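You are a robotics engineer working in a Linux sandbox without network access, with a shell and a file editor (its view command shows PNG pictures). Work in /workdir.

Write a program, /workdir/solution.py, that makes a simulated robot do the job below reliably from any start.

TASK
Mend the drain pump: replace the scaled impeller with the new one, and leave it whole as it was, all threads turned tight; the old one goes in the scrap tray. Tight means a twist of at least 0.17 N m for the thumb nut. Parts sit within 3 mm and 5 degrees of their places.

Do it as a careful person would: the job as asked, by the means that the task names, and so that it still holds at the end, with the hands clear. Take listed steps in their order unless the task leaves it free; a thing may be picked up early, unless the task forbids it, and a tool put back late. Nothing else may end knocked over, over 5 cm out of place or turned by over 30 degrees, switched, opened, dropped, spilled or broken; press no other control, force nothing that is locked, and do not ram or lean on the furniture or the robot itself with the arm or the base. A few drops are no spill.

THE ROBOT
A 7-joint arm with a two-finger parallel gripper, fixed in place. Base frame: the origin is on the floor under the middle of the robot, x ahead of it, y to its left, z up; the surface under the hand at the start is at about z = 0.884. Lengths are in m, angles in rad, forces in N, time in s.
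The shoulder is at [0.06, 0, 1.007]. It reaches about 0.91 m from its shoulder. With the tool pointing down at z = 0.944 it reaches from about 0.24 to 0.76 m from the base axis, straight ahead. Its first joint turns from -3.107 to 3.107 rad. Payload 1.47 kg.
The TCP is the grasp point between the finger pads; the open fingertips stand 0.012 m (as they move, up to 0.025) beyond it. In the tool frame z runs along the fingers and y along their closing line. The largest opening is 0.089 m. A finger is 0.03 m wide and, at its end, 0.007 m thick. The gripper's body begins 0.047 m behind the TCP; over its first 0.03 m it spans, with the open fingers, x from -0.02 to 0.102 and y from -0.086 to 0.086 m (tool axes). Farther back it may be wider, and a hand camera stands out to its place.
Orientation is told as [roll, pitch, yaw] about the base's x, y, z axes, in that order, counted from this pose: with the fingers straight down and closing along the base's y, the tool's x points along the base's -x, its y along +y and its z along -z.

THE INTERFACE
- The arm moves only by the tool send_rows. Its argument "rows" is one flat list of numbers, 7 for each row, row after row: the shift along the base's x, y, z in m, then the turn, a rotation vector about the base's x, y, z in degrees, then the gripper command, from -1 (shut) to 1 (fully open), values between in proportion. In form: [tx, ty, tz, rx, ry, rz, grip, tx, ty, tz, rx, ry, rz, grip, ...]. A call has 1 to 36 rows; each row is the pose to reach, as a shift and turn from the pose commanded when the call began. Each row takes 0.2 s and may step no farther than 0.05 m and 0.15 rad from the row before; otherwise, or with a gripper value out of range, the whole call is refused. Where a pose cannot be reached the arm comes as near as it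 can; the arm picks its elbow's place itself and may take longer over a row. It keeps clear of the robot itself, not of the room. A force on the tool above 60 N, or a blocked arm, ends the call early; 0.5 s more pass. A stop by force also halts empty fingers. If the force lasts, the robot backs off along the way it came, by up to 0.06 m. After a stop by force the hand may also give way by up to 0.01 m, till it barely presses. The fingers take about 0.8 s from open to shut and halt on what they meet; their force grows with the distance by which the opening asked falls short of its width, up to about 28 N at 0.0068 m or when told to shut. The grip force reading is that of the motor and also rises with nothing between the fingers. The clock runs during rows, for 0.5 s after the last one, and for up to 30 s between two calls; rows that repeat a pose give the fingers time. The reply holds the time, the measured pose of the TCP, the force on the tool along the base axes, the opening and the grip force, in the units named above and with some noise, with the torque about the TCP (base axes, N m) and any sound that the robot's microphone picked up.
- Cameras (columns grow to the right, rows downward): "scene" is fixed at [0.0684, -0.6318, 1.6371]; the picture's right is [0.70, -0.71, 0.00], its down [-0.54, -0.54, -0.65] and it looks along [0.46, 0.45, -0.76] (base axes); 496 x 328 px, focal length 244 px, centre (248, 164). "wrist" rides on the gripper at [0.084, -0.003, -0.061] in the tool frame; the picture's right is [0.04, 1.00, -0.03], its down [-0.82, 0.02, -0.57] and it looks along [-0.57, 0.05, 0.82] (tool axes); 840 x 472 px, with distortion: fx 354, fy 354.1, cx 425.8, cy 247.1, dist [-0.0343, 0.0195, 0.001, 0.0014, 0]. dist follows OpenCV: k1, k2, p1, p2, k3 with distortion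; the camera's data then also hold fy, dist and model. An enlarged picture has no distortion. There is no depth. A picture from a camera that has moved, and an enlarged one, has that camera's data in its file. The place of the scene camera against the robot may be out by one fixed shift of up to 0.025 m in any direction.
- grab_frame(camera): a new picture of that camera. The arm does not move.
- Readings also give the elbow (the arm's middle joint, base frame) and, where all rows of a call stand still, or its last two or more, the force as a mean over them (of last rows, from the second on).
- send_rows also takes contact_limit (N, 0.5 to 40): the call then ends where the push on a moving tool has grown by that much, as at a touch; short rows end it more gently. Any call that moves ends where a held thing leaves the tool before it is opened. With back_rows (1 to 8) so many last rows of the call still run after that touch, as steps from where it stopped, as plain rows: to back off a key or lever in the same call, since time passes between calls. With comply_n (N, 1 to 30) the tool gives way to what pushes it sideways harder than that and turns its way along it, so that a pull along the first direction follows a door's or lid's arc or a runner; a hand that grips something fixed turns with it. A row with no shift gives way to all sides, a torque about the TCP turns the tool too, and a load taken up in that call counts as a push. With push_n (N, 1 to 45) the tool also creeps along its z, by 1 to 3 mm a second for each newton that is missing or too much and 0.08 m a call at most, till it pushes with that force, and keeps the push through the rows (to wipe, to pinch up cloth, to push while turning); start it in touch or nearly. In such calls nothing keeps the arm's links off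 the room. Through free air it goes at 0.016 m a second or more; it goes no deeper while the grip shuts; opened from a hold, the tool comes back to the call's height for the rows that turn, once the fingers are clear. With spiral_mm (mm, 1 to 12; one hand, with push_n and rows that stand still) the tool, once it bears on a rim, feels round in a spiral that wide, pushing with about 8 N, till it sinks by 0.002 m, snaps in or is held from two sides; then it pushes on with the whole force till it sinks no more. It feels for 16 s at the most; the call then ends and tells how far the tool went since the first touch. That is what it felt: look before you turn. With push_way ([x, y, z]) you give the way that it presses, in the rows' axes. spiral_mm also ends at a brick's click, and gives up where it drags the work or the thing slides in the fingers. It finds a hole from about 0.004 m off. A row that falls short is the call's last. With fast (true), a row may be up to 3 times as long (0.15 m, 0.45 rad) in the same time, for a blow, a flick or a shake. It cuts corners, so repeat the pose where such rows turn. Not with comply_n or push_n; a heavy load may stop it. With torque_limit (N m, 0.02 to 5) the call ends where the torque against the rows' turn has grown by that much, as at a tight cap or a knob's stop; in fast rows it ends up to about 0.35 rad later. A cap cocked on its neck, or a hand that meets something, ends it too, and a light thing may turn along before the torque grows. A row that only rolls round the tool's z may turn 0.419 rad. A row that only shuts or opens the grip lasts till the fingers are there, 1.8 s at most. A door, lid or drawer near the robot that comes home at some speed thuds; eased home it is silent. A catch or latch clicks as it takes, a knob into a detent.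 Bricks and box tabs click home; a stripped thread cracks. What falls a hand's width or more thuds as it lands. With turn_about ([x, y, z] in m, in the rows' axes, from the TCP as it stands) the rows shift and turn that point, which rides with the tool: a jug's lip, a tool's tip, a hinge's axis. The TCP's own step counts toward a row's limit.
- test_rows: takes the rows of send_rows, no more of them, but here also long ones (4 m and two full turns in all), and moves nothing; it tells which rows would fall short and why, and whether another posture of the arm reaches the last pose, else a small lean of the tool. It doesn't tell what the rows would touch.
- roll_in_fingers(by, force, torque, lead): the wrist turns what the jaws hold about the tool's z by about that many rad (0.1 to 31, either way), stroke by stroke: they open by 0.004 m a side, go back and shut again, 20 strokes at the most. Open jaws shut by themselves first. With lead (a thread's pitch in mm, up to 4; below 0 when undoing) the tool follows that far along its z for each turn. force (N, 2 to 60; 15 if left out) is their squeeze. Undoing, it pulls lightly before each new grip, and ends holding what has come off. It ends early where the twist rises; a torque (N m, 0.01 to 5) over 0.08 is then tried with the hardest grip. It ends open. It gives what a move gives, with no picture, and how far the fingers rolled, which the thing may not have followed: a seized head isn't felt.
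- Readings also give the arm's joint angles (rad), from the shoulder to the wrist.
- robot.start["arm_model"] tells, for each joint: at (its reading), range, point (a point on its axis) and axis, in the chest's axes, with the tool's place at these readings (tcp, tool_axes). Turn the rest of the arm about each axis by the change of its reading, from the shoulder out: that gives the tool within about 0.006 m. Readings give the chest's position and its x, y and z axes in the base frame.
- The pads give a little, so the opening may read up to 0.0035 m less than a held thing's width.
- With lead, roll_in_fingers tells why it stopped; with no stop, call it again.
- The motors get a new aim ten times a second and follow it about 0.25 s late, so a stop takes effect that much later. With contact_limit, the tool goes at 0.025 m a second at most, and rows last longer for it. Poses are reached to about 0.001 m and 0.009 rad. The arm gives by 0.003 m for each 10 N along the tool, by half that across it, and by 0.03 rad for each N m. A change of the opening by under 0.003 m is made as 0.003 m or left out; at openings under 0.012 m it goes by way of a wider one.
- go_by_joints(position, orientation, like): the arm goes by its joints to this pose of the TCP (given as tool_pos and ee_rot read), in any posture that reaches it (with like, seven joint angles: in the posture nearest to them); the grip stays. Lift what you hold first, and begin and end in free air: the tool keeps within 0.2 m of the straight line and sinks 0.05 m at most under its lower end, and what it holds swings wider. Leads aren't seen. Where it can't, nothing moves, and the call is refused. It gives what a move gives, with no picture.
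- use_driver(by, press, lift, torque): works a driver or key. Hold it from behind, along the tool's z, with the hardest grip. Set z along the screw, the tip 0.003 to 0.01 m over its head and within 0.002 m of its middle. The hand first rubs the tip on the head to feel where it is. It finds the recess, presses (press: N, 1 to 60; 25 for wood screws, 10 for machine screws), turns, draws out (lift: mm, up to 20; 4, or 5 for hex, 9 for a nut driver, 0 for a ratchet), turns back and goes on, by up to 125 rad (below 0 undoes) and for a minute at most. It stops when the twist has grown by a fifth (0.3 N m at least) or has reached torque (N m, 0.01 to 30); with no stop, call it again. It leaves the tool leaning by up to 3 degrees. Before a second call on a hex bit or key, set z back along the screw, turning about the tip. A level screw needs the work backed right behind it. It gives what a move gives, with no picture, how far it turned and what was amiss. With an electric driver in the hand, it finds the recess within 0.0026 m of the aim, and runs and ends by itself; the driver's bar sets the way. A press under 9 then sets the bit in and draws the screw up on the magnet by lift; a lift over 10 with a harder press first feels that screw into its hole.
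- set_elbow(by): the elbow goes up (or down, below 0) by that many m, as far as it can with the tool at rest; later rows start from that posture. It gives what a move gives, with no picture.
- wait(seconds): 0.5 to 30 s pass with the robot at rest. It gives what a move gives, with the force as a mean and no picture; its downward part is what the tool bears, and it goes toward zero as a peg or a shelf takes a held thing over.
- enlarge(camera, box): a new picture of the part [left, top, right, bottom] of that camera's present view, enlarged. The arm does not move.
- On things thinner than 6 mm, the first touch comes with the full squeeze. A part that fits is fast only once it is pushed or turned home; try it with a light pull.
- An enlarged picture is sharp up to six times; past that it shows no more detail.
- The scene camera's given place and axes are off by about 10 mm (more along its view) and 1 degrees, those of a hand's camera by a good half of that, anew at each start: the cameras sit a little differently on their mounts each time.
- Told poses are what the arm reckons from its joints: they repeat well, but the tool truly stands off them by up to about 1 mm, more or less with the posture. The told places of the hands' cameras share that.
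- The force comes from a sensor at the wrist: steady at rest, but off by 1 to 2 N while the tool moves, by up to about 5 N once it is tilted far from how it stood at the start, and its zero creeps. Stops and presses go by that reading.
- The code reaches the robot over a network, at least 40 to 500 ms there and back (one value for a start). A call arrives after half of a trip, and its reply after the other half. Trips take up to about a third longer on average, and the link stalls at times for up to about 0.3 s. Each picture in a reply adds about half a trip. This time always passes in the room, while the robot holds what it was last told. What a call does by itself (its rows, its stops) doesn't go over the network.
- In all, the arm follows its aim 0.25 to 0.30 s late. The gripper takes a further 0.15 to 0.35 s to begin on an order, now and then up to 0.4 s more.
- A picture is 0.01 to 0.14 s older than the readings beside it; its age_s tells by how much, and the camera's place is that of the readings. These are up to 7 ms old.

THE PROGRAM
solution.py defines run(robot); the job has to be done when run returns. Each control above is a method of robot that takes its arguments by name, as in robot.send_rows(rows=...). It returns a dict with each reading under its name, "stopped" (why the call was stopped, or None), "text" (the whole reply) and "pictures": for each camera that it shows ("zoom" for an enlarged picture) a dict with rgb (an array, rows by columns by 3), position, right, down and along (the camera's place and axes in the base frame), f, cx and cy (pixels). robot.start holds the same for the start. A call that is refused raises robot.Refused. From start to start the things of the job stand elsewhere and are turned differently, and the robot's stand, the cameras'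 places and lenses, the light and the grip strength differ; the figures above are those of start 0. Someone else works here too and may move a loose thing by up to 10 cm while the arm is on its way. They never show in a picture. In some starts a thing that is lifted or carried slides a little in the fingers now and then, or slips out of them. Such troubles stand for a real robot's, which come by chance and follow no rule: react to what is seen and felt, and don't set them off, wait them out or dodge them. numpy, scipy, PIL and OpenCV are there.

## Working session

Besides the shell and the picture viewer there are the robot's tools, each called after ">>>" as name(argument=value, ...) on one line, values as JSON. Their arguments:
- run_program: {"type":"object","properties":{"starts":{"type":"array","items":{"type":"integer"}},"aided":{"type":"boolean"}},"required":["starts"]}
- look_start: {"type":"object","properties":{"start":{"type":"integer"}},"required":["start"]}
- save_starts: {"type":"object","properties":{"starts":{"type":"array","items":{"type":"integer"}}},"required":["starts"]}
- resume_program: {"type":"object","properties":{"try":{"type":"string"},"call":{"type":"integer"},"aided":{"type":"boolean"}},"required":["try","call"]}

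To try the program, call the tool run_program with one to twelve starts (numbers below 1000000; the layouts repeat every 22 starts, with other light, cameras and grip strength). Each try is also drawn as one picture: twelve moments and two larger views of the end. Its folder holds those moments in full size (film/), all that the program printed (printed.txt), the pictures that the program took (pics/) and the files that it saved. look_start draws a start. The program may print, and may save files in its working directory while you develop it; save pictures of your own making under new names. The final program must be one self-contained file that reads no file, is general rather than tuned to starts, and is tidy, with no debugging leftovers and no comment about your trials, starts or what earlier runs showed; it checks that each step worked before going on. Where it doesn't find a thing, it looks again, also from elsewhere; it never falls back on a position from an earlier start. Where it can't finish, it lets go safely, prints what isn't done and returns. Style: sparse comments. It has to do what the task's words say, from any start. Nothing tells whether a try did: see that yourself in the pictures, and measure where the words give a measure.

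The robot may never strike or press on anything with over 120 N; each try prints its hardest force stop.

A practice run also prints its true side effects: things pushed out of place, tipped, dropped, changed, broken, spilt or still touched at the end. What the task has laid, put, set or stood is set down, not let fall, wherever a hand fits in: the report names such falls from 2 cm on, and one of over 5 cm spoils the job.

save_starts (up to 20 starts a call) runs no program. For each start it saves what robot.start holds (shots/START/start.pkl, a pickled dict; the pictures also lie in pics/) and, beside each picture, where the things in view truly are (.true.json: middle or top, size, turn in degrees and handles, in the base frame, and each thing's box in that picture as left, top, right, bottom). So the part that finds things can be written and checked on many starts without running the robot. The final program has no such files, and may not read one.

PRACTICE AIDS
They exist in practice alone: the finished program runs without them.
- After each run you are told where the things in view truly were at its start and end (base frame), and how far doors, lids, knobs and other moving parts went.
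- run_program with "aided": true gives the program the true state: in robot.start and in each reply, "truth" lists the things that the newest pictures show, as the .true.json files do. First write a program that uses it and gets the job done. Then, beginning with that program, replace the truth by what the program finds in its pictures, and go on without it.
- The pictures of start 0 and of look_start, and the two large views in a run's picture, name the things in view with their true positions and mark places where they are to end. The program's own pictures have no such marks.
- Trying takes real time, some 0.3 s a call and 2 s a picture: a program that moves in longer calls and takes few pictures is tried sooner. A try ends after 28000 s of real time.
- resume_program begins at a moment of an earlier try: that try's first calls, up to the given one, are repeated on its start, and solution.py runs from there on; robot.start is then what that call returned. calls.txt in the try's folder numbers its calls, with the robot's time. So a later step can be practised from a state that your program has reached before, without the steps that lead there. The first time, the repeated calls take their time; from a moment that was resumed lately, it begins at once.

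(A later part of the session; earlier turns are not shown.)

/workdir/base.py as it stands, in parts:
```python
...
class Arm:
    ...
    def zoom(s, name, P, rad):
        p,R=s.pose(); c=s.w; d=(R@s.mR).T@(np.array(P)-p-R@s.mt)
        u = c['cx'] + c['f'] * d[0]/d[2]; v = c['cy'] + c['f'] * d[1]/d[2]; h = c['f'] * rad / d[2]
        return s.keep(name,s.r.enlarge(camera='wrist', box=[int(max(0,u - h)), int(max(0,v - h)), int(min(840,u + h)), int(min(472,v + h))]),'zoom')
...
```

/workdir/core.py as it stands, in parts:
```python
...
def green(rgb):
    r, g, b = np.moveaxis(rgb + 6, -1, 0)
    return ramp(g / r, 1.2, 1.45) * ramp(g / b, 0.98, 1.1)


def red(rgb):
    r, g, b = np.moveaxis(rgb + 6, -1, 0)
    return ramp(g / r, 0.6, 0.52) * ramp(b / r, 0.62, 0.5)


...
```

>>> run_program(starts=[300,301,302,303,304,305,306,307,308,309,310,311])

```text
start 300: the program ran to its end; ended at 1761 s after 1090 calls; force stops 0; side effects: none; picture: runs/033_start300/film.png
truly, at the start (base frame, m): new impeller middle [0.538, -0.291, 0.901], turned 75.0 degrees; pump housing middle [0.496, -0.4, 0.965], turned -118.0 degrees; clamp plate middle [0.518, -0.412, 0.978], turned -118.0 degrees; thumb nut middle [0.543, -0.425, 0.986], turned 70.0 degrees; thumb nut middle [0.51, -0.373, 0.986], turned 167.0 degrees; thumb nut middle [0.481, -0.428, 0.987], turned -52.0 degrees; pump scrap top [0.444, -0.603, 0.896], turned 52.0 degrees
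truly, at the end (base frame, m): pump housing middle [0.497, -0.402, 0.965], turned -118.0 degrees; clamp plate middle [0.52, -0.413, 0.978], turned -118.0 degrees; thumb nut middle [0.544, -0.426, 0.986], turned -20.0 degrees; thumb nut middle [0.511, -0.374, 0.986], turned 7.0 degrees; thumb nut middle [0.482, -0.429, 0.986], turned -81.0 degrees; scaled impeller middle [0.448, -0.599, 0.905], turned 131.0 degrees; pump scrap top [0.448, -0.606, 0.896], turned 52.0 degrees; pump motor middle [0.513, -0.41, 0.938], turned -118.0 degrees; pump parts board middle [0.538, -0.422, 0.888], turned -133.0 degrees
truly, parts that move: peg drawer slides from 0 (shut) to 400 (open) mm: 0 at the start, 0 to 0 on the way, 0 at the end; lantern battery lid turns from 0 (shut) to 85 (open) degrees: -0 at the start, -0 to -0 on the way, -0 at the end; battery drawer slides from 0 (shut) to 400 (open) mm: 0 at the start, 0 to 0 on the way, 0 at the end
Trying again: the clamp plate clings to the housing
The pump is mended.

start 301: the program ran to its end; ended at 2252 s after 1181 calls; force stops 0; side effects: none; picture: runs/033_start301/film.png
truly, at the start (base frame, m): new impeller middle [0.601, -0.054, 0.898], turned -35.0 degrees; pump housing middle [0.66, -0.134, 0.963], turned -116.0 degrees; clamp plate middle [0.684, -0.146, 0.976], turned -116.0 degrees; thumb nut middle [0.71, -0.158, 0.985], turned 168.0 degrees; thumb nut middle [0.674, -0.106, 0.986], turned -66.0 degrees; thumb nut middle [0.646, -0.163, 0.985], turned -15.0 degrees; pump scrap top [0.603, -0.317, 0.892], turned 57.0 degrees; pump motor middle [0.677, -0.142, 0.935], turned -116.0 degrees
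truly, at the end (base frame, m): pump housing middle [0.66, -0.136, 0.962], turned -116.0 degrees; clamp plate middle [0.684, -0.147, 0.975], turned -115.0 degrees; thumb nut middle [0.709, -0.159, 0.984], turned -10.0 degrees; thumb nut middle [0.673, -0.107, 0.984], turned -128.0 degrees; thumb nut middle [0.646, -0.164, 0.984], turned 176.0 degrees; scaled impeller middle [0.606, -0.313, 0.902], turned 161.0 degrees; pump scrap top [0.608, -0.318, 0.892], turned 57.0 degrees; pump motor middle [0.676, -0.143, 0.935], turned -115.0 degrees; pump parts board middle [0.669, -0.136, 0.884], turned -120.0 degrees; scrap tray middle [0.608, -0.318, 0.901], turned 57.0 degrees
truly, parts that move: peg drawer slides from 0 (shut) to 400 (open) mm: 54.9 at the start, 54.9 to 54.9 on the way, 54.9 at the end; battery drawer slides from 0 (shut) to 400 (open) mm: 0 at the start, 0 to 0 on the way, 0 at the end; lantern switch turns from 0 (shut) to 60 (open) degrees: -0 at the start, -0 to -0 on the way, -0 at the end
Trying again: the clamp plate clings to the housing
Trying again: the hand was stopped on its way (stopped in row 12: the held thing left the tool; the commanded pose is now the measured one)
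Trying again: the thumb nut is not where it was
The pump is mended.

start 302: the program ran to its end; ended at 1836 s after 987 calls; force stops 0; side effects: none; picture: runs/033_start302/film.png
truly, at the start (base frame, m): new impeller middle [0.613, -0.17, 0.895], turned 137.0 degrees; pump housing middle [0.525, -0.312, 0.962], turned -111.0 degrees; clamp plate middle [0.55, -0.321, 0.975], turned -111.0 degrees; thumb nut middle [0.578, -0.332, 0.984], turned -111.0 degrees; thumb nut middle [0.536, -0.281, 0.984], turned 103.0 degrees; thumb nut middle [0.513, -0.342, 0.984], turned -111.0 degrees; pump scrap top [0.469, -0.519, 0.889], turned -127.0 degrees; pump motor middle [0.542, -0.318, 0.933], turned -111.0 degrees; pump parts board middle [0.539, -0.328, 0.881], turned -127.0 degrees
truly, at the end (base frame, m): pump housing middle [0.525, -0.311, 0.962], turned -113.0 degrees; clamp plate middle [0.55, -0.321, 0.975], turned -113.0 degrees; thumb nut middle [0.513, -0.341, 0.984], turned -153.0 degrees; thumb nut middle [0.538, -0.281, 0.984], turned 11.0 degrees; thumb nut middle [0.578, -0.333, 0.984], turned -89.0 degrees; scaled impeller middle [0.469, -0.514, 0.899], turned 139.0 degrees; pump scrap top [0.47, -0.52, 0.889], turned -127.0 degrees; pump motor middle [0.543, -0.318, 0.933], turned -113.0 degrees; pump parts board middle [0.54, -0.329, 0.881], turned -127.0 degrees
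truly, parts that move: lantern switch turns from 0 (shut) to 60 (open) degrees: -0 at the start, -0 to -0 on the way, -0 at the end; lantern battery lid turns from 0 (shut) to 85 (open) degrees: -0 at the start, -0 to -0 on the way, -0 at the end
Trying again: the clamp plate does not come off
Trying again: the hand was stopped on its way (stopped in row 16: the held thing left the tool; the commanded pose is now the measured one)
Trying again: the hand was stopped on its way (stopped in row 5: the held thing left the tool; the commanded pose is now the measured one)
Trying again: the hand was stopped on its way (stopped in row 13: the held thing left the tool; the commanded pose is now the measured one)
Trying again: the thumb nut has left the fingers
Trying again: the thumb nut is not where it was
Trying again: the hand was stopped on its way (stopped in row 9: the held thing left the tool; the commanded pose is now the measured one)
The pump is mended.

start 303: the program ran to its end; ended at 1711 s after 1066 calls; force stops 0; side effects: none; picture: runs/033_start303/film.png
truly, at the start (base frame, m): new impeller middle [0.441, -0.252, 0.892], turned -160.0 degrees; pump housing middle [0.556, -0.24, 0.959], turned -115.0 degrees; clamp plate middle [0.58, -0.251, 0.972], turned -115.0 degrees; thumb nut middle [0.607, -0.263, 0.981], turned 122.0 degrees; thumb nut middle [0.57, -0.21, 0.981], turned -8.0 degrees; thumb nut middle [0.543, -0.269, 0.981], turned -49.0 degrees; pump scrap top [0.486, -0.447, 0.887], turned -22.0 degrees
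truly, at the end (base frame, m): pump housing middle [0.558, -0.24, 0.958], turned -116.0 degrees; clamp plate middle [0.582, -0.25, 0.972], turned -114.0 degrees; shaft cap middle [0.575, -0.247, 0.959], turned 119.0 degrees; thumb nut middle [0.609, -0.263, 0.98], turned 123.0 degrees; thumb nut middle [0.571, -0.21, 0.98], turned -116.0 degrees; thumb nut middle [0.544, -0.269, 0.98], turned 153.0 degrees; scaled impeller middle [0.487, -0.442, 0.896], turned 141.0 degrees; pump scrap top [0.488, -0.448, 0.887], turned -23.0 degrees; pump motor middle [0.575, -0.247, 0.93], turned -115.0 degrees; pump parts board middle [0.563, -0.254, 0.878], turned -121.0 degrees
truly, parts that move: lantern battery lid turns from 0 (shut) to 85 (open) degrees: -0 at the start, -0 to -0 on the way, -0 at the end; lantern switch turns from 0 (shut) to 60 (open) degrees: -0 at the start, -0 to -0 on the way, -0 at the end
The pump is mended.

start 304: the program ran to its end; ended at 1702 s after 848 calls; force stops 0; side effects: none; picture: runs/033_start304/film.png
truly, at the start (base frame, m): new impeller middle [0.587, -0.306, 0.893], turned 126.0 degrees; pump housing middle [0.473, -0.369, 0.959], turned -127.0 degrees; clamp plate middle [0.494, -0.385, 0.972], turned -127.0 degrees; thumb nut middle [0.518, -0.402, 0.981], turned -127.0 degrees; thumb nut middle [0.492, -0.343, 0.982], turned 171.0 degrees; thumb nut middle [0.454, -0.394, 0.982], turned -126.0 degrees; pump scrap top [0.416, -0.595, 0.888], turned 48.0 degrees
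truly, at the end (base frame, m): pump housing middle [0.474, -0.368, 0.959], turned -128.0 degrees; clamp plate middle [0.494, -0.384, 0.972], turned -127.0 degrees; thumb nut middle [0.517, -0.401, 0.981], turned 5.0 degrees; thumb nut middle [0.492, -0.342, 0.981], turned 102.0 degrees; thumb nut middle [0.453, -0.394, 0.981], turned -143.0 degrees; scaled impeller middle [0.417, -0.591, 0.897], turned 130.0 degrees; pump scrap top [0.418, -0.596, 0.888], turned 48.0 degrees; pump motor middle [0.488, -0.379, 0.931], turned -126.0 degrees; pump parts board middle [0.492, -0.397, 0.879], turned -127.0 degrees
truly, parts that move: lantern battery lid turns from 0 (shut) to 85 (open) degrees: -0 at the start, -0 to -0 on the way, -0 at the end
Trying again: the clamp plate clings to the housing
The pump is mended.

start 305: the program ran to its end; ended at 2172 s after 1232 calls; force stops 0; side effects: none; picture: runs/033_start305/film.png
truly, at the start (base frame, m): new impeller middle [0.55, -0.441, 0.889], turned -98.0 degrees; pump housing middle [0.403, -0.472, 0.953], turned -120.0 degrees; clamp plate middle [0.425, -0.485, 0.966], turned -120.0 degrees; thumb nut middle [0.45, -0.499, 0.975], turned -170.0 degrees; thumb nut middle [0.419, -0.445, 0.975], turned -78.0 degrees; thumb nut middle [0.387, -0.499, 0.976], turned 58.0 degrees; pump scrap top [0.309, -0.664, 0.884], turned -43.0 degrees
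truly, at the end (base frame, m): pump housing middle [0.403, -0.471, 0.953], turned -121.0 degrees; clamp plate middle [0.425, -0.484, 0.966], turned -121.0 degrees; thumb nut middle [0.45, -0.498, 0.974], turned -3.0 degrees; thumb nut middle [0.418, -0.443, 0.975], turned -103.0 degrees; thumb nut middle [0.386, -0.498, 0.974], turned -156.0 degrees; scaled impeller middle [0.313, -0.663, 0.893], turned 120.0 degrees; pump scrap top [0.313, -0.666, 0.884], turned -43.0 degrees; pump motor middle [0.418, -0.48, 0.926], turned -120.0 degrees; pump parts board middle [0.42, -0.505, 0.875], turned -137.0 degrees
truly, parts that move: lantern battery lid turns from 0 (shut) to 85 (open) degrees: -0 at the start, -0 to -0 on the way, -0 at the end; lantern switch turns from 0 (shut) to 60 (open) degrees: -0 at the start, -0 to -0 on the way, -0 at the end
Trying again: the clamp plate clings to the housing
The pump is mended.

start 306: the program ran to its end; ended at 1963 s after 1043 calls; force stops 0; side effects: none; picture: runs/033_start306/film.png
truly, at the start (base frame, m): new impeller middle [0.586, -0.347, 0.899], turned 98.0 degrees; pump housing middle [0.499, -0.438, 0.968], turned -134.0 degrees; clamp plate middle [0.518, -0.457, 0.982], turned -134.0 degrees; thumb nut middle [0.54, -0.479, 0.991], turned 28.0 degrees; thumb nut middle [0.522, -0.414, 0.992], turned 138.0 degrees; thumb nut middle [0.475, -0.462, 0.991], turned 39.0 degrees; pump scrap top [0.339, -0.592, 0.894], turned 27.0 degrees
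truly, at the end (base frame, m): pump housing middle [0.494, -0.439, 0.968], turned -135.0 degrees; clamp plate middle [0.514, -0.458, 0.982], turned -134.0 degrees; shaft cap middle [0.508, -0.452, 0.969], turned -132.0 degrees; thumb nut middle [0.536, -0.479, 0.991], turned -110.0 degrees; thumb nut middle [0.517, -0.414, 0.991], turned 28.0 degrees; thumb nut middle [0.47, -0.462, 0.991], turned -125.0 degrees; scaled impeller middle [0.342, -0.591, 0.903], turned 123.0 degrees; pump scrap top [0.341, -0.595, 0.894], turned 27.0 degrees; pump motor middle [0.508, -0.452, 0.939], turned -134.0 degrees; pump parts board middle [0.497, -0.457, 0.885], turned -150.0 degrees; scrap tray middle [0.341, -0.595, 0.902], turned 27.0 degrees
truly, parts that move: lantern switch turns from 0 (shut) to 60 (open) degrees: -0 at the start, -0 to -0 on the way, -0 at the end; lantern battery lid turns from 0 (shut) to 85 (open) degrees: -0 at the start, -0 to -0 on the way, -0 at the end
Trying again: the clamp plate clings to the housing
Trying again: the thumb nut is not where it was
The pump is mended.

start 307: the program ran to its end; ended at 1794 s after 878 calls; force stops 0; side effects: none; picture: runs/033_start307/film.png
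truly, at the start (base frame, m): new impeller middle [0.573, -0.27, 0.889], turned 132.0 degrees; pump housing middle [0.488, -0.414, 0.953], turned -121.0 degrees; clamp plate middle [0.51, -0.427, 0.966], turned -121.0 degrees; thumb nut middle [0.534, -0.442, 0.974], turned -121.0 degrees; thumb nut middle [0.504, -0.388, 0.975], turned -163.0 degrees; thumb nut middle [0.472, -0.441, 0.974], turned -121.0 degrees; pump scrap top [0.479, -0.614, 0.884], turned 52.0 degrees; pump motor middle [0.503, -0.424, 0.926], turned -121.0 degrees; pump parts board middle [0.527, -0.417, 0.876], turned -121.0 degrees; rechargeable battery middle [0.708, -0.046, 0.883], turned -161.0 degrees
truly, at the end (base frame, m): pump housing middle [0.489, -0.414, 0.953], turned -120.0 degrees; clamp plate middle [0.511, -0.427, 0.966], turned -120.0 degrees; thumb nut middle [0.535, -0.442, 0.974], turned -99.0 degrees; thumb nut middle [0.504, -0.387, 0.974], turned 3.0 degrees; thumb nut middle [0.472, -0.441, 0.974], turned -66.0 degrees; scaled impeller middle [0.478, -0.614, 0.893], turned 134.0 degrees; pump scrap top [0.48, -0.616, 0.884], turned 52.0 degrees; pump motor middle [0.504, -0.423, 0.926], turned -121.0 degrees; pump parts board middle [0.528, -0.418, 0.876], turned -121.0 degrees
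truly, parts that move: lantern switch turns from 0 (shut) to 60 (open) degrees: -0 at the start, -0 to -0 on the way, -0 at the end; lantern battery lid turns from 0 (shut) to 85 (open) degrees: -0 at the start, -0 to -0 on the way, -0 at the end; battery tester test button slides from 0 (shut) to 3 (open) mm: -0 at the start, -0 to -0 on the way, -0 at the end
Trying again: the clamp plate clings to the housing
The pump is mended.

start 308: the program ran to its end; ended at 1627 s after 1028 calls; force stops 0; side effects: none; picture: runs/033_start308/film.png
truly, at the start (base frame, m): new impeller middle [0.531, -0.337, 0.902], turned 22.0 degrees; pump housing middle [0.411, -0.401, 0.967], turned -128.0 degrees; clamp plate middle [0.432, -0.417, 0.981], turned -128.0 degrees; thumb nut middle [0.455, -0.435, 0.99], turned 60.0 degrees; thumb nut middle [0.431, -0.376, 0.989], turned -128.0 degrees; thumb nut middle [0.391, -0.427, 0.989], turned -128.0 degrees; pump scrap top [0.355, -0.587, 0.897], turned 45.0 degrees
truly, at the end (base frame, m): pump housing middle [0.412, -0.402, 0.967], turned -129.0 degrees; clamp plate middle [0.432, -0.419, 0.98], turned -129.0 degrees; thumb nut middle [0.454, -0.436, 0.989], turned 118.0 degrees; thumb nut middle [0.431, -0.377, 0.989], turned -85.0 degrees; thumb nut middle [0.391, -0.427, 0.989], turned -148.0 degrees; scaled impeller middle [0.357, -0.584, 0.906], turned 124.0 degrees; pump scrap top [0.356, -0.589, 0.897], turned 45.0 degrees; pump motor middle [0.425, -0.413, 0.939], turned -129.0 degrees; pump parts board middle [0.447, -0.421, 0.888], turned -135.0 degrees
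truly, parts that move: lantern switch turns from 0 (shut) to 60 (open) degrees: -0 at the start, -0 to -0 on the way, -0 at the end; lantern battery lid turns from 0 (shut) to 85 (open) degrees: -0 at the start, -0 to -0 on the way, -0 at the end
Trying again: the clamp plate clings to the housing
Trying again: the hand was stopped on its way (stopped in row 19: the held thing left the tool; the commanded pose is now the measured one)
The pump is mended.

start 309: the program ran to its end; ended at 1552 s after 880 calls; force stops 0; side effects: none; picture: runs/033_start309/film.png
truly, at the start (base frame, m): new impeller middle [0.458, -0.529, 0.892], turned 20.0 degrees; pump housing middle [0.311, -0.55, 0.957], turned -160.0 degrees; clamp plate middle [0.32, -0.575, 0.97], turned -160.0 degrees; thumb nut middle [0.33, -0.602, 0.979], turned -20.0 degrees; thumb nut middle [0.341, -0.539, 0.979], turned -160.0 degrees; thumb nut middle [0.281, -0.561, 0.979], turned -160.0 degrees; pump scrap top [0.171, -0.707, 0.887], turned 39.0 degrees; pump motor middle [0.317, -0.568, 0.929], turned -160.0 degrees
truly, at the end (base frame, m): pump housing middle [0.311, -0.551, 0.957], turned -160.0 degrees; clamp plate middle [0.319, -0.575, 0.97], turned -161.0 degrees; thumb nut middle [0.329, -0.602, 0.979], turned 145.0 degrees; thumb nut middle [0.341, -0.539, 0.979], turned -59.0 degrees; thumb nut middle [0.281, -0.561, 0.979], turned -93.0 degrees; scaled impeller middle [0.175, -0.7, 0.896], turned 108.0 degrees; pump scrap top [0.172, -0.707, 0.887], turned 39.0 degrees; pump motor middle [0.317, -0.567, 0.929], turned -160.0 degrees; pump parts board middle [0.32, -0.59, 0.879], turned -149.0 degrees
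truly, parts that move: lantern battery lid turns from 0 (shut) to 85 (open) degrees: -0 at the start, -0 to -0 on the way, -0 at the end; battery tester test button slides from 0 (shut) to 3 (open) mm: -0 at the start, -0 to -0 on the way, -0 at the end
Trying again: the clamp plate clings to the housing
Trying again: the thumb nut is not where it was
The pump is mended.

start 310: the program ran to its end; ended at 1633 s after 919 calls; force stops 0; side effects: none; picture: runs/033_start310/film.png
truly, at the start (base frame, m): new impeller middle [0.436, -0.494, 0.901], turned 153.0 degrees; pump housing middle [0.274, -0.492, 0.966], turned -154.0 degrees; clamp plate middle [0.286, -0.515, 0.979], turned -154.0 degrees; thumb nut middle [0.299, -0.542, 0.988], turned -38.0 degrees; thumb nut middle [0.303, -0.478, 0.988], turned -154.0 degrees; thumb nut middle [0.245, -0.506, 0.988], turned -154.0 degrees; pump scrap top [0.153, -0.685, 0.895], turned 120.0 degrees; pump motor middle [0.282, -0.509, 0.938], turned -154.0 degrees; pump parts board middle [0.275, -0.53, 0.887], turned -149.0 degrees
truly, at the end (base frame, m): pump housing middle [0.275, -0.492, 0.966], turned -154.0 degrees; clamp plate middle [0.286, -0.515, 0.979], turned -154.0 degrees; thumb nut middle [0.299, -0.541, 0.988], turned 146.0 degrees; thumb nut middle [0.303, -0.477, 0.988], turned -96.0 degrees; thumb nut middle [0.246, -0.506, 0.988], turned -159.0 degrees; scaled impeller middle [0.155, -0.68, 0.905], turned 106.0 degrees; pump scrap top [0.153, -0.685, 0.895], turned 120.0 degrees; pump motor middle [0.283, -0.508, 0.938], turned -154.0 degrees; pump parts board middle [0.275, -0.53, 0.887], turned -149.0 degrees
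truly, parts that move: lantern battery lid turns from 0 (shut) to 85 (open) degrees: -0 at the start, -0 to -0 on the way, -0 at the end; lantern switch turns from 0 (shut) to 60 (open) degrees: -0 at the start, -0 to -0 on the way, -0 at the end
Trying again: the clamp plate clings to the housing
Trying again: the thumb nut has left the fingers
The pump is mended.

start 311: the program ran to its end; ended at 1991 s after 1088 calls; force stops 0; side effects: none; picture: runs/033_start311/film.png
truly, at the start (base frame, m): new impeller middle [0.213, 0.554, 0.902], turned 36.0 degrees; pump housing middle [0.34, 0.544, 0.966], turned -53.0 degrees; clamp plate middle [0.36, 0.559, 0.979], turned -53.0 degrees; thumb nut middle [0.383, 0.576, 0.988], turned 92.0 degrees; thumb nut middle [0.321, 0.569, 0.987], turned -53.0 degrees; thumb nut middle [0.358, 0.518, 0.987], turned -53.0 degrees; pump scrap top [0.524, 0.488, 0.896], turned 136.0 degrees
truly, at the end (base frame, m): pump housing middle [0.338, 0.543, 0.966], turned -54.0 degrees; clamp plate middle [0.358, 0.559, 0.979], turned -53.0 degrees; thumb nut middle [0.381, 0.575, 0.987], turned 87.0 degrees; thumb nut middle [0.319, 0.568, 0.987], turned 30.0 degrees; thumb nut middle [0.356, 0.517, 0.987], turned -20.0 degrees; scaled impeller middle [0.52, 0.491, 0.906], turned -126.0 degrees; pump scrap top [0.525, 0.491, 0.896], turned 136.0 degrees; pump motor middle [0.352, 0.553, 0.939], turned -54.0 degrees; pump parts board middle [0.355, 0.579, 0.888], turned -44.0 degrees; scrap tray middle [0.525, 0.491, 0.905], turned 136.0 degrees
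truly, parts that move: peg drawer slides from 0 (shut) to 400 (open) mm: 0 at the start, 0 to 0 on the way, 0 at the end; lantern switch turns from 0 (shut) to 60 (open) degrees: -0 at the start, -0 to -0 on the way, -0 at the end; lantern battery lid turns from 0 (shut) to 85 (open) degrees: -0 at the start, -0 to -0 on the way, -0 at the end; battery drawer slides from 0 (shut) to 400 (open) mm: 0 at the start, 0 to 0 on the way, 0 at the end; button drawer slides from 0 (shut) to 400 (open) mm: 0 at the start, 0 to 0 on the way, 0 at the end
Trying again: the hand was stopped on its way (stopped in row 12: the held thing left the tool; the commanded pose is now the measured one)
Trying again: the hand was stopped on its way (stopped in row 9: the held thing left the tool; the commanded pose is now the measured one)
Trying again: the pump housing is not where it was
Trying again: the clamp plate is not where it was
Trying again: the hand was stopped on its way (stopped in row 4: the held thing left the tool; the commanded pose is now the measured one)
The pump is mended.
```

```bash
cd /workdir; cp solution.py solution_033.py; ls runs/033_start311 runs/033_start311/film; head -c 900 runs/033_start311/calls.txt; echo; tail -5 runs/033_start311/calls.txt | cut -c1-300; cat t_m.py
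```

```text
runs/033_start311:
calls.txt
film
film.png
pics
printed.txt
solution.py

runs/033_start311/film:
00_0s.png
01_53s.png
02_115s.png
03_184s.png
04_290s.png
05_449s.png
06_695s.png
07_865s.png
08_1066s.png
09_1317s.png
10_1706s.png
11_1991s.png
1 5.4 s go_by_joints
2 5.6 s grab_frame
3 7.9 s send_rows
4 8.2 s enlarge
5 10.1 s send_rows
6 10.3 s enlarge
7 12.3 s send_rows
8 12.5 s enlarge
9 14.4 s send_rows
10 14.6 s enlarge
11 16.6 s send_rows
12 16.8 s enlarge
13 19.0 s send_rows
14 22.1 s send_rows
15 23.5 s send_rows
16 25.6 s send_rows
17 25.8 s enlarge
18 27.3 s send_rows
19 31.6 s send_rows
20 33.0 s go_by_joints
21 33.2 s grab_frame
22 34.9 s send_rows
23 35.1 s grab_frame
24 35.4 s enlarge
25 40.4 s send_rows
26 40.6 s enlarge
27 42.1 s send_rows
28 47.0 s send_rows
29 47.2 s grab_frame
30 50.3 s send_rows
31 50.5 s enlarge
32 53.4 s send_rows
33 55.7 s send_rows
34 58.0 s send_rows
35 60.0 s send_rows
36 62.1 s send_rows
37 63.5 s send_rows
38 64.8 s send_rows
39 67.1 s send_rows
40 67.3 s enlarge
41 70.0 s send_rows
42 70.2 s enlarge
43 72.4 s send_rows
44 74.2 s send_rows
45 76.1 s send_rows
46 78.2 s send_rows
47 79
1084 1983.7 s send_rows
1085 1986.1 s send_rows
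1086 1986.3 s enlarge
1087 1988.2 s send_rows
1088 1991.3 s send_rows
"""python t_m.py run lo hi [step]: montage of a clean run's pictures by call number."""
from t_fp import *
run=sys.argv[1]; P=raw(run)[2:]
calls=[l.split() for l in open(f'runs/{run}/calls.txt')]; N=[(int(c[0]),c[1]) for c in calls if c[3] in('grab_frame','enlarge')]
assert len(N)==len(P),(len(N),len(P))
if len(sys.argv)==2: print([n for (n,t),p in zip(N,P) if 'wrist' in p['file']]); sys.exit()
ims=[]
for a in sys.argv[2:]:
    lo,hi=map(int,a.split(':'))
    for (n,t),p in zip(N,P):
        if lo<=n<=hi:
            im=cv2.rotate(cv2.imread(p['file']),cv2.ROTATE_180); im=cv2.resize(im[:,140:700],(224,189),interpolation=cv2.INTER_AREA); cv2.putText(im,f'{n}',(3,14),0,.5,(0,0,255)); ims.append(im)
ims+=[0*ims[0]]*(-len(ims)%6)
cv2.imwrite('view/a.png',np.vstack([np.hstack(ims[i:i+6]) for i in range(0,len(ims),6)][:7])); print(len(ims))
```

View /workdir/runs/033_start311/film.png

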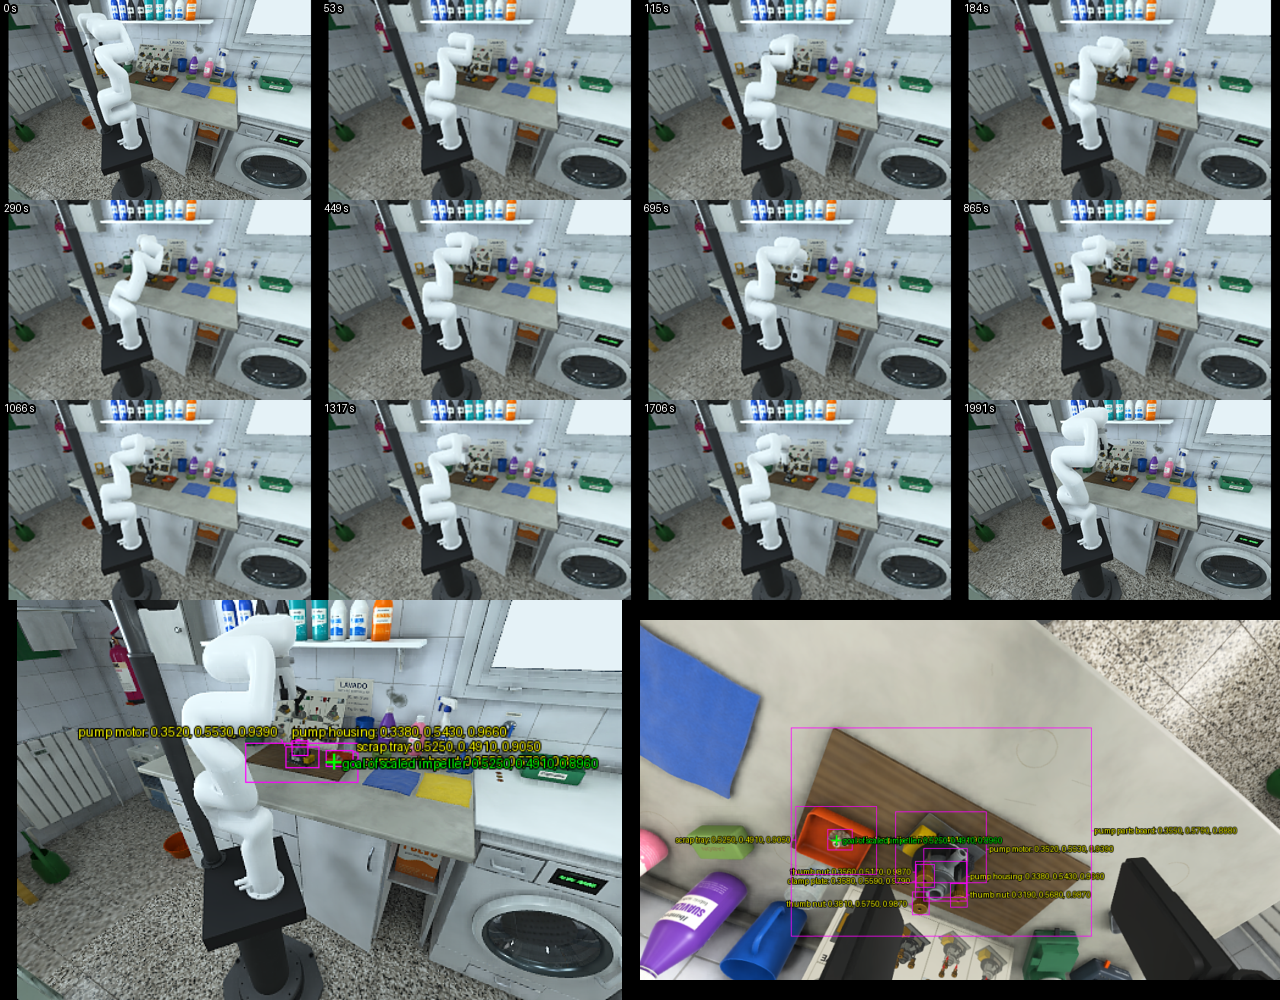

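```bash
cd /workdir && cat > t_end.py <<'EOF'
import sys, glob, cv2, numpy as np
import core
run=sys.argv[1]; ends=[]; ins=[]
for d in sorted(glob.glob(f'runs/{run}_start*')):
    f=cv2.imread(d+'/film.png'); e=cv2.resize(f[620:980,640:1280],(426,240),interpolation=cv2.INTER_AREA)
    cv2.putText(e,d[-3:],(3,16),0,.6,(0,0,255),2); ends.append(e)
    Z=sorted(glob.glob(d+'/pics/*zoom.png'),key=lambda p:int(p.split('/')[-1].split('_')[0]))
    best=(0,Z[-1])
    for p in Z[len(Z)//4:]:
        im=cv2.resize(cv2.imread(p),None,fx=.4,fy=.4,interpolation=cv2.INTER_AREA)[...,::-1].astype(np.float32)
        g=cv2.blur(core.green(im),(25,25)); r=(core.red(im)*(im[...,1]<.42*im[...,0]))
        s=float((g*r).sum())
        if s>best[0]: best=(s,p)
    for p in (best[1],Z[-1]):
        im=cv2.rotate(cv2.imread(p),cv2.ROTATE_180); im=cv2.resize(im[:,140:700],(213,180),interpolation=cv2.INTER_AREA); cv2.putText(im,d[-3:],(3,14),0,.5,(0,0,255)); ins.append(im)
cv2.imwrite('view/a.png',np.vstack([np.hstack(ends[i:i+3]) for i in range(0,12,3)]))
cv2.imwrite('view/b.png',np.vstack([np.hstack(ins[i:i+6]) for i in range(0,24,6)]))
EOF
python t_end.py 033
```

```text
(no output)
```

View /workdir/view/a.png

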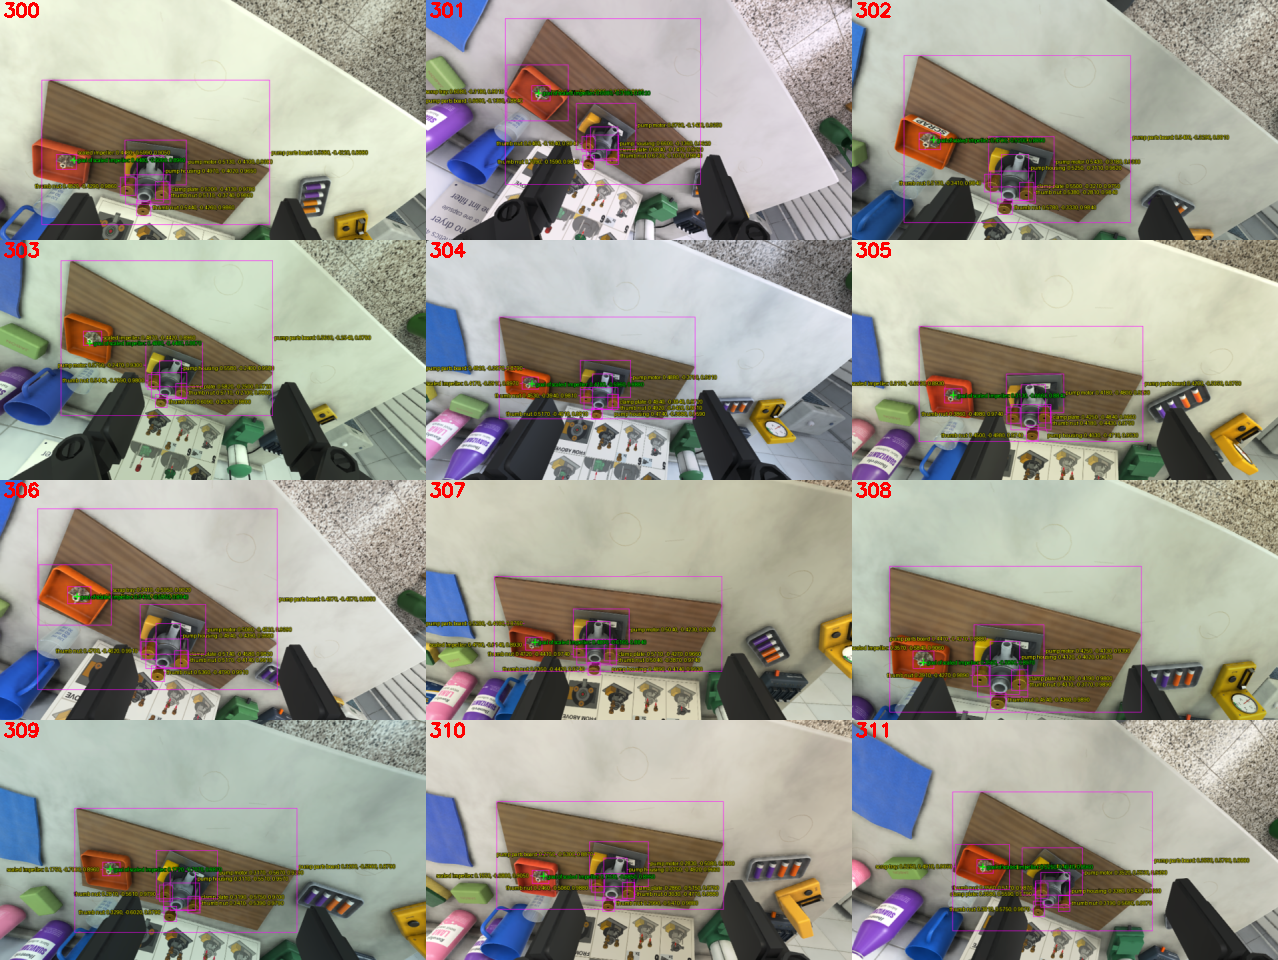

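View /workdir/view/b.png

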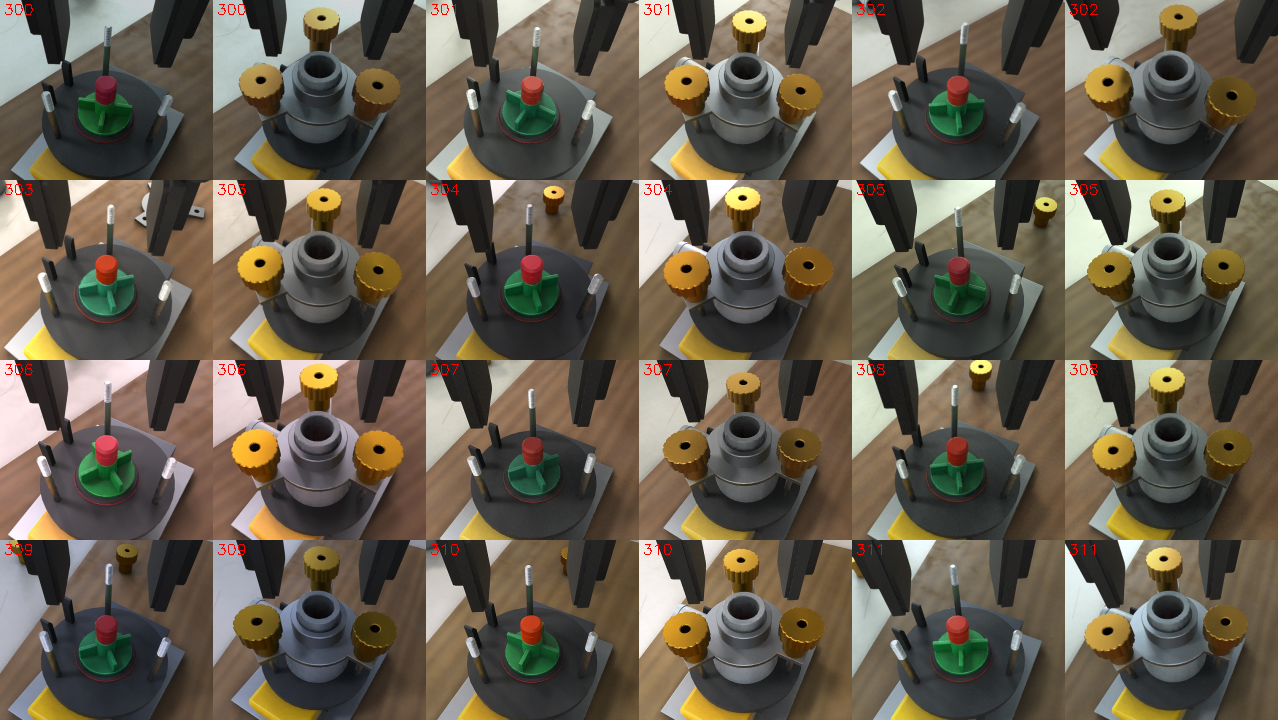

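```bash
cd /workdir && python t_m.py 033_start302; python t_m.py 033_start311
```

```text
[2, 21, 23, 29, 94, 154, 219, 230, 250, 263, 265, 295, 315, 325, 335, 338, 341, 368, 410, 434, 459, 472, 474, 491, 493, 525, 527, 595, 647, 653, 655, 671, 673, 746, 985]
[2, 21, 23, 29, 83, 85, 109, 176, 235, 255, 267, 269, 279, 289, 306, 328, 334, 353, 363, 373, 376, 379, 413, 451, 479, 485, 487, 529, 604, 653, 666, 668, 730, 1064]
```

```bash
cd /workdir && python t_m.py 033_start302 219:272 459:500 520:535 640:680 && cp view/a.png view/b.png && python t_m.py 033_start311 75:92 235:272 306:345 474:492 640:675
```

```text
60
48
```

View /workdir/view/b.png

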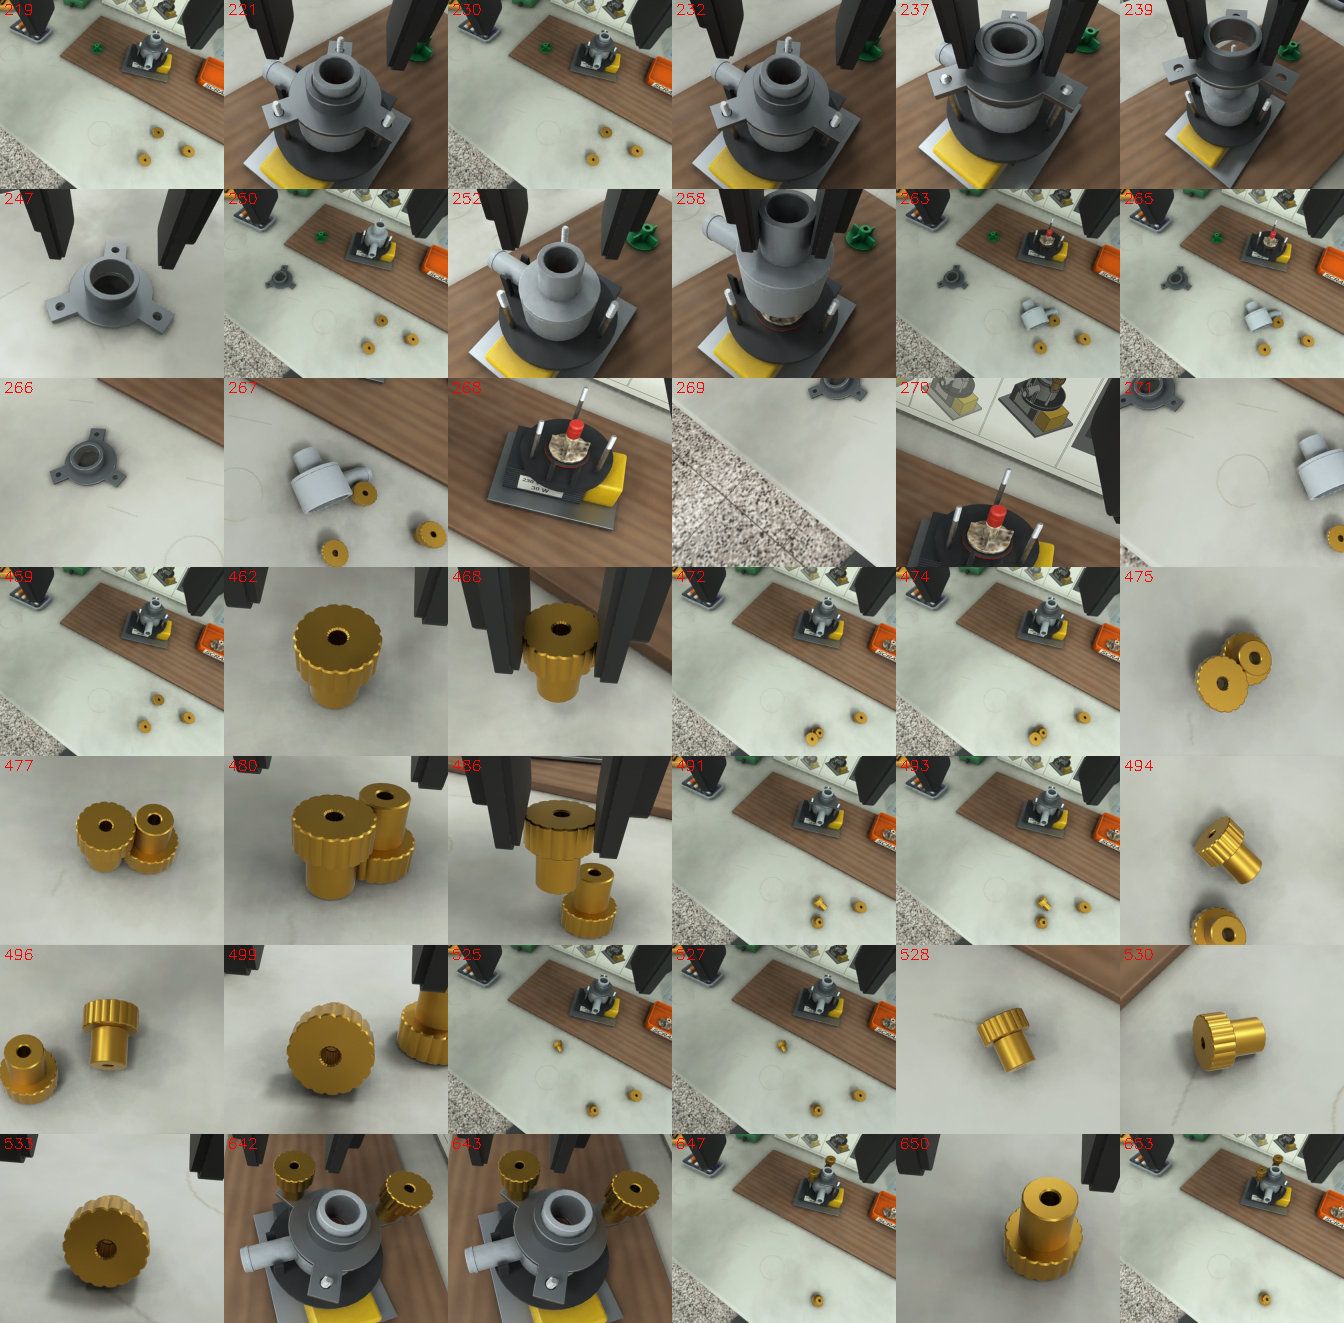

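View /workdir/view/a.png

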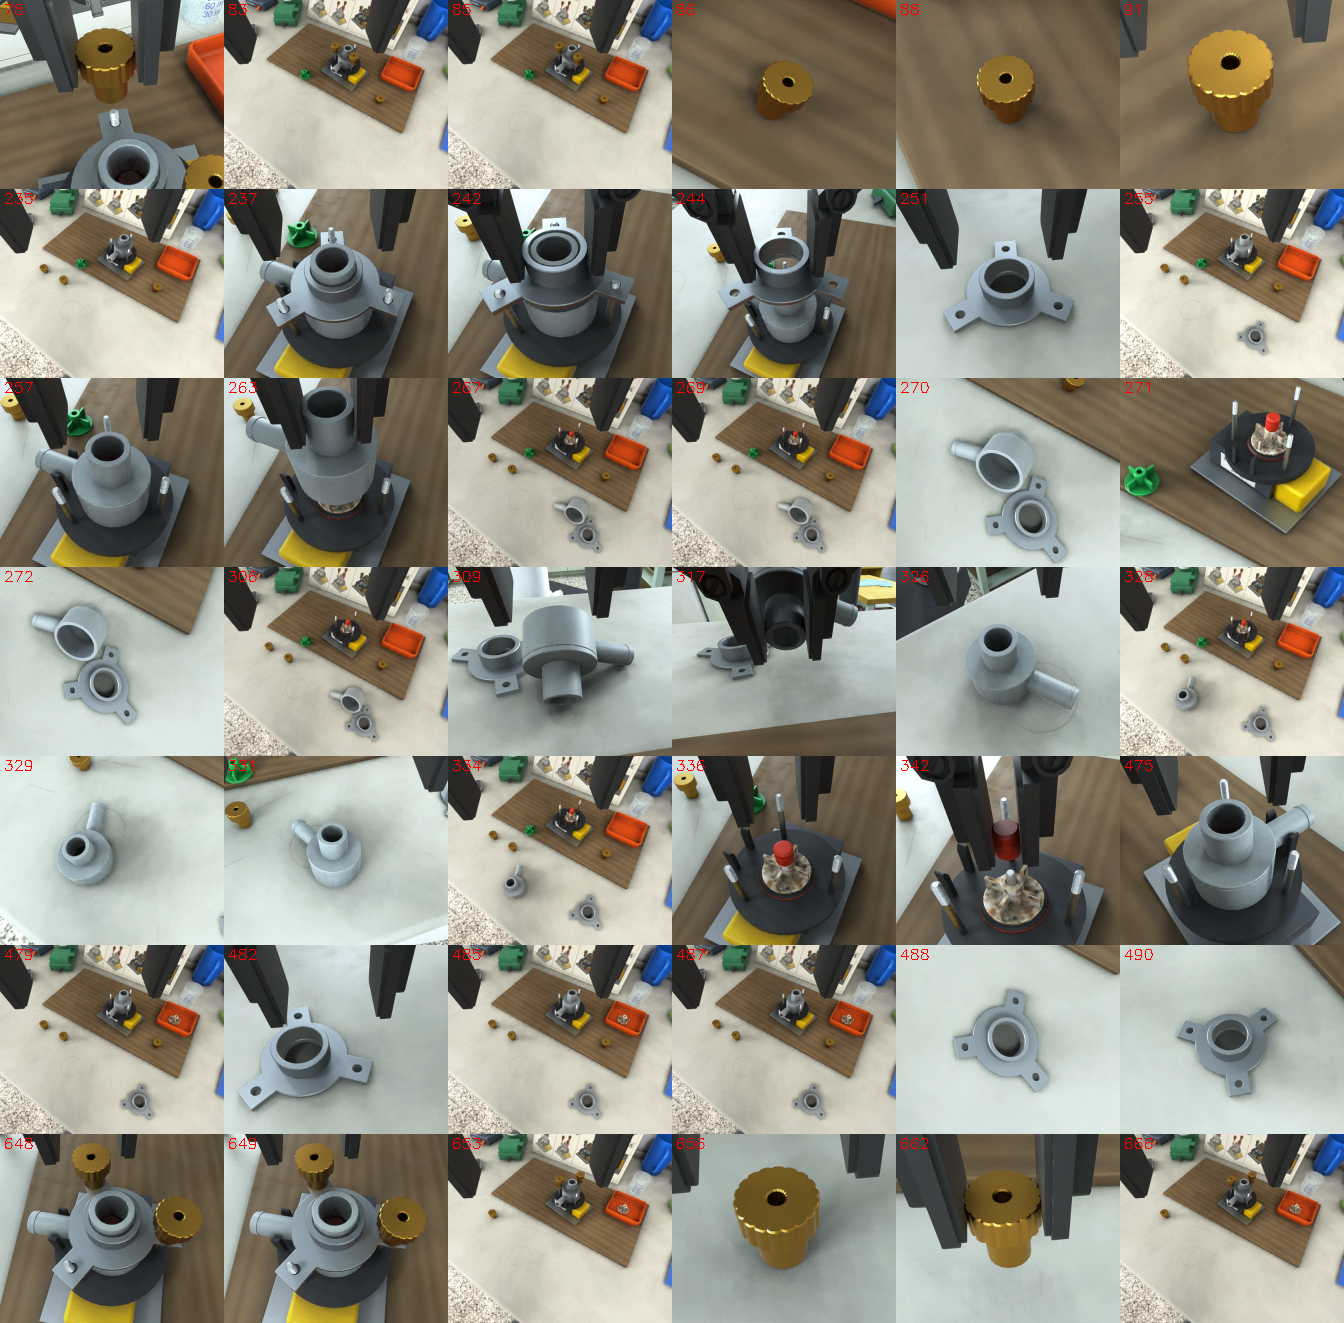

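>>> run_program(starts=[312,313,314,315,316,317,318,319,320,321,5077,90412])

```text
start 312: the simulator could not run this start; take another

start 313: the simulator could not run this start; take another

start 314: the simulator could not run this start; take another

start 315: the simulator could not run this start; take another

start 316: the simulator could not run this start; take another

start 317: the simulator could not run this start; take another

start 318: the simulator could not run this start; take another

start 319: the simulator could not run this start; take another

start 320: the simulator could not run this start; take another

start 321: the simulator could not run this start; take another

start 5077: the simulator could not run this start; take another

start 90412: the simulator could not run this start; take another
```

```bash
cd /workdir; df -h . /tmp | cat; du -sh runs; ls runs | tail -4; cmp solution.py solution_033.py && echo same; free -g | head -2
```

```text
Filesystem      Size  Used Avail Use% Mounted on
/dev/vda        252G   16G   66G  20% /
/dev/vda        252G   16G   66G  20% /
15G	runs
034_start320
034_start321
034_start5077
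034_start90412
same
               total        used        free      shared  buff/cache   available
Mem:               3           0           3           0           0           3
```

```bash
cd /workdir && for d in runs/034_*; do echo $d $(ls $d | tr '\n' ' ') $(ls $d/pics 2>/dev/null | wc -l); done; ls -la --time-style=full-iso runs/034_start312 | head; cat runs/034_*/printed.txt 2>/dev/null | head
```

```text
runs/034_start312 pics printed.txt solution.py 172
runs/034_start313 pics printed.txt solution.py 190
runs/034_start314 pics printed.txt solution.py 210
runs/034_start315 pics printed.txt solution.py 194
runs/034_start316 pics printed.txt solution.py 220
runs/034_start317 pics printed.txt solution.py 220
runs/034_start318 pics printed.txt solution.py 214
runs/034_start319 pics printed.txt solution.py 230
runs/034_start320 pics printed.txt solution.py 174
runs/034_start321 pics printed.txt solution.py 186
runs/034_start5077 pics printed.txt solution.py 194
runs/034_start90412 pics printed.txt solution.py 226
total 144
drwxr-xr-x   4 agent agent  4096 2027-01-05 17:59:00.442288308 +0000 .
drwxr-xr-x 157 agent agent  4096 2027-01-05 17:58:59.930288289 +0000 ..
drwxr-xr-x   2 agent agent 36864 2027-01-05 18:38:48.190606813 +0000 .link
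drwxr-xr-x   2 agent agent  4096 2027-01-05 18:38:38.462682263 +0000 pics
-rw-r--r--   1 agent agent    52 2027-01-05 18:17:23.194328613 +0000 printed.txt
-rw-r--r--   1 agent agent 88729 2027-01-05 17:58:59.936450084 +0000 solution.py
Trying again: the clamp plate clings to the housing
Trying again: the clamp plate clings to the housing
Trying again: the thumb nut is not where it was
Trying again: the thumb nut has shifted in the fingers
Trying again: the hand was stopped on its way (stopped in row 6: the held thing left the tool; the commanded pose is now the measured one)
Trying again: the clamp plate clings to the housing
Trying again: the shaft cap is not where it was
Trying again: the pump housing has left the fingers
Trying again: the thumb nut has left the fingers
Trying again: the clamp plate clings to the housing
```

```bash
cd /workdir && for d in runs/034_*; do echo -n "$(stat -c %y $d/pics | cut -c12-19) "; done; echo; grep -l "Giving up" runs/034_*/printed.txt
```

```text
18:38:38 18:38:20 18:38:10 18:38:39 18:38:47 18:38:41 18:38:38 18:38:49 18:36:46 18:38:43 18:38:26 18:38:46 
```

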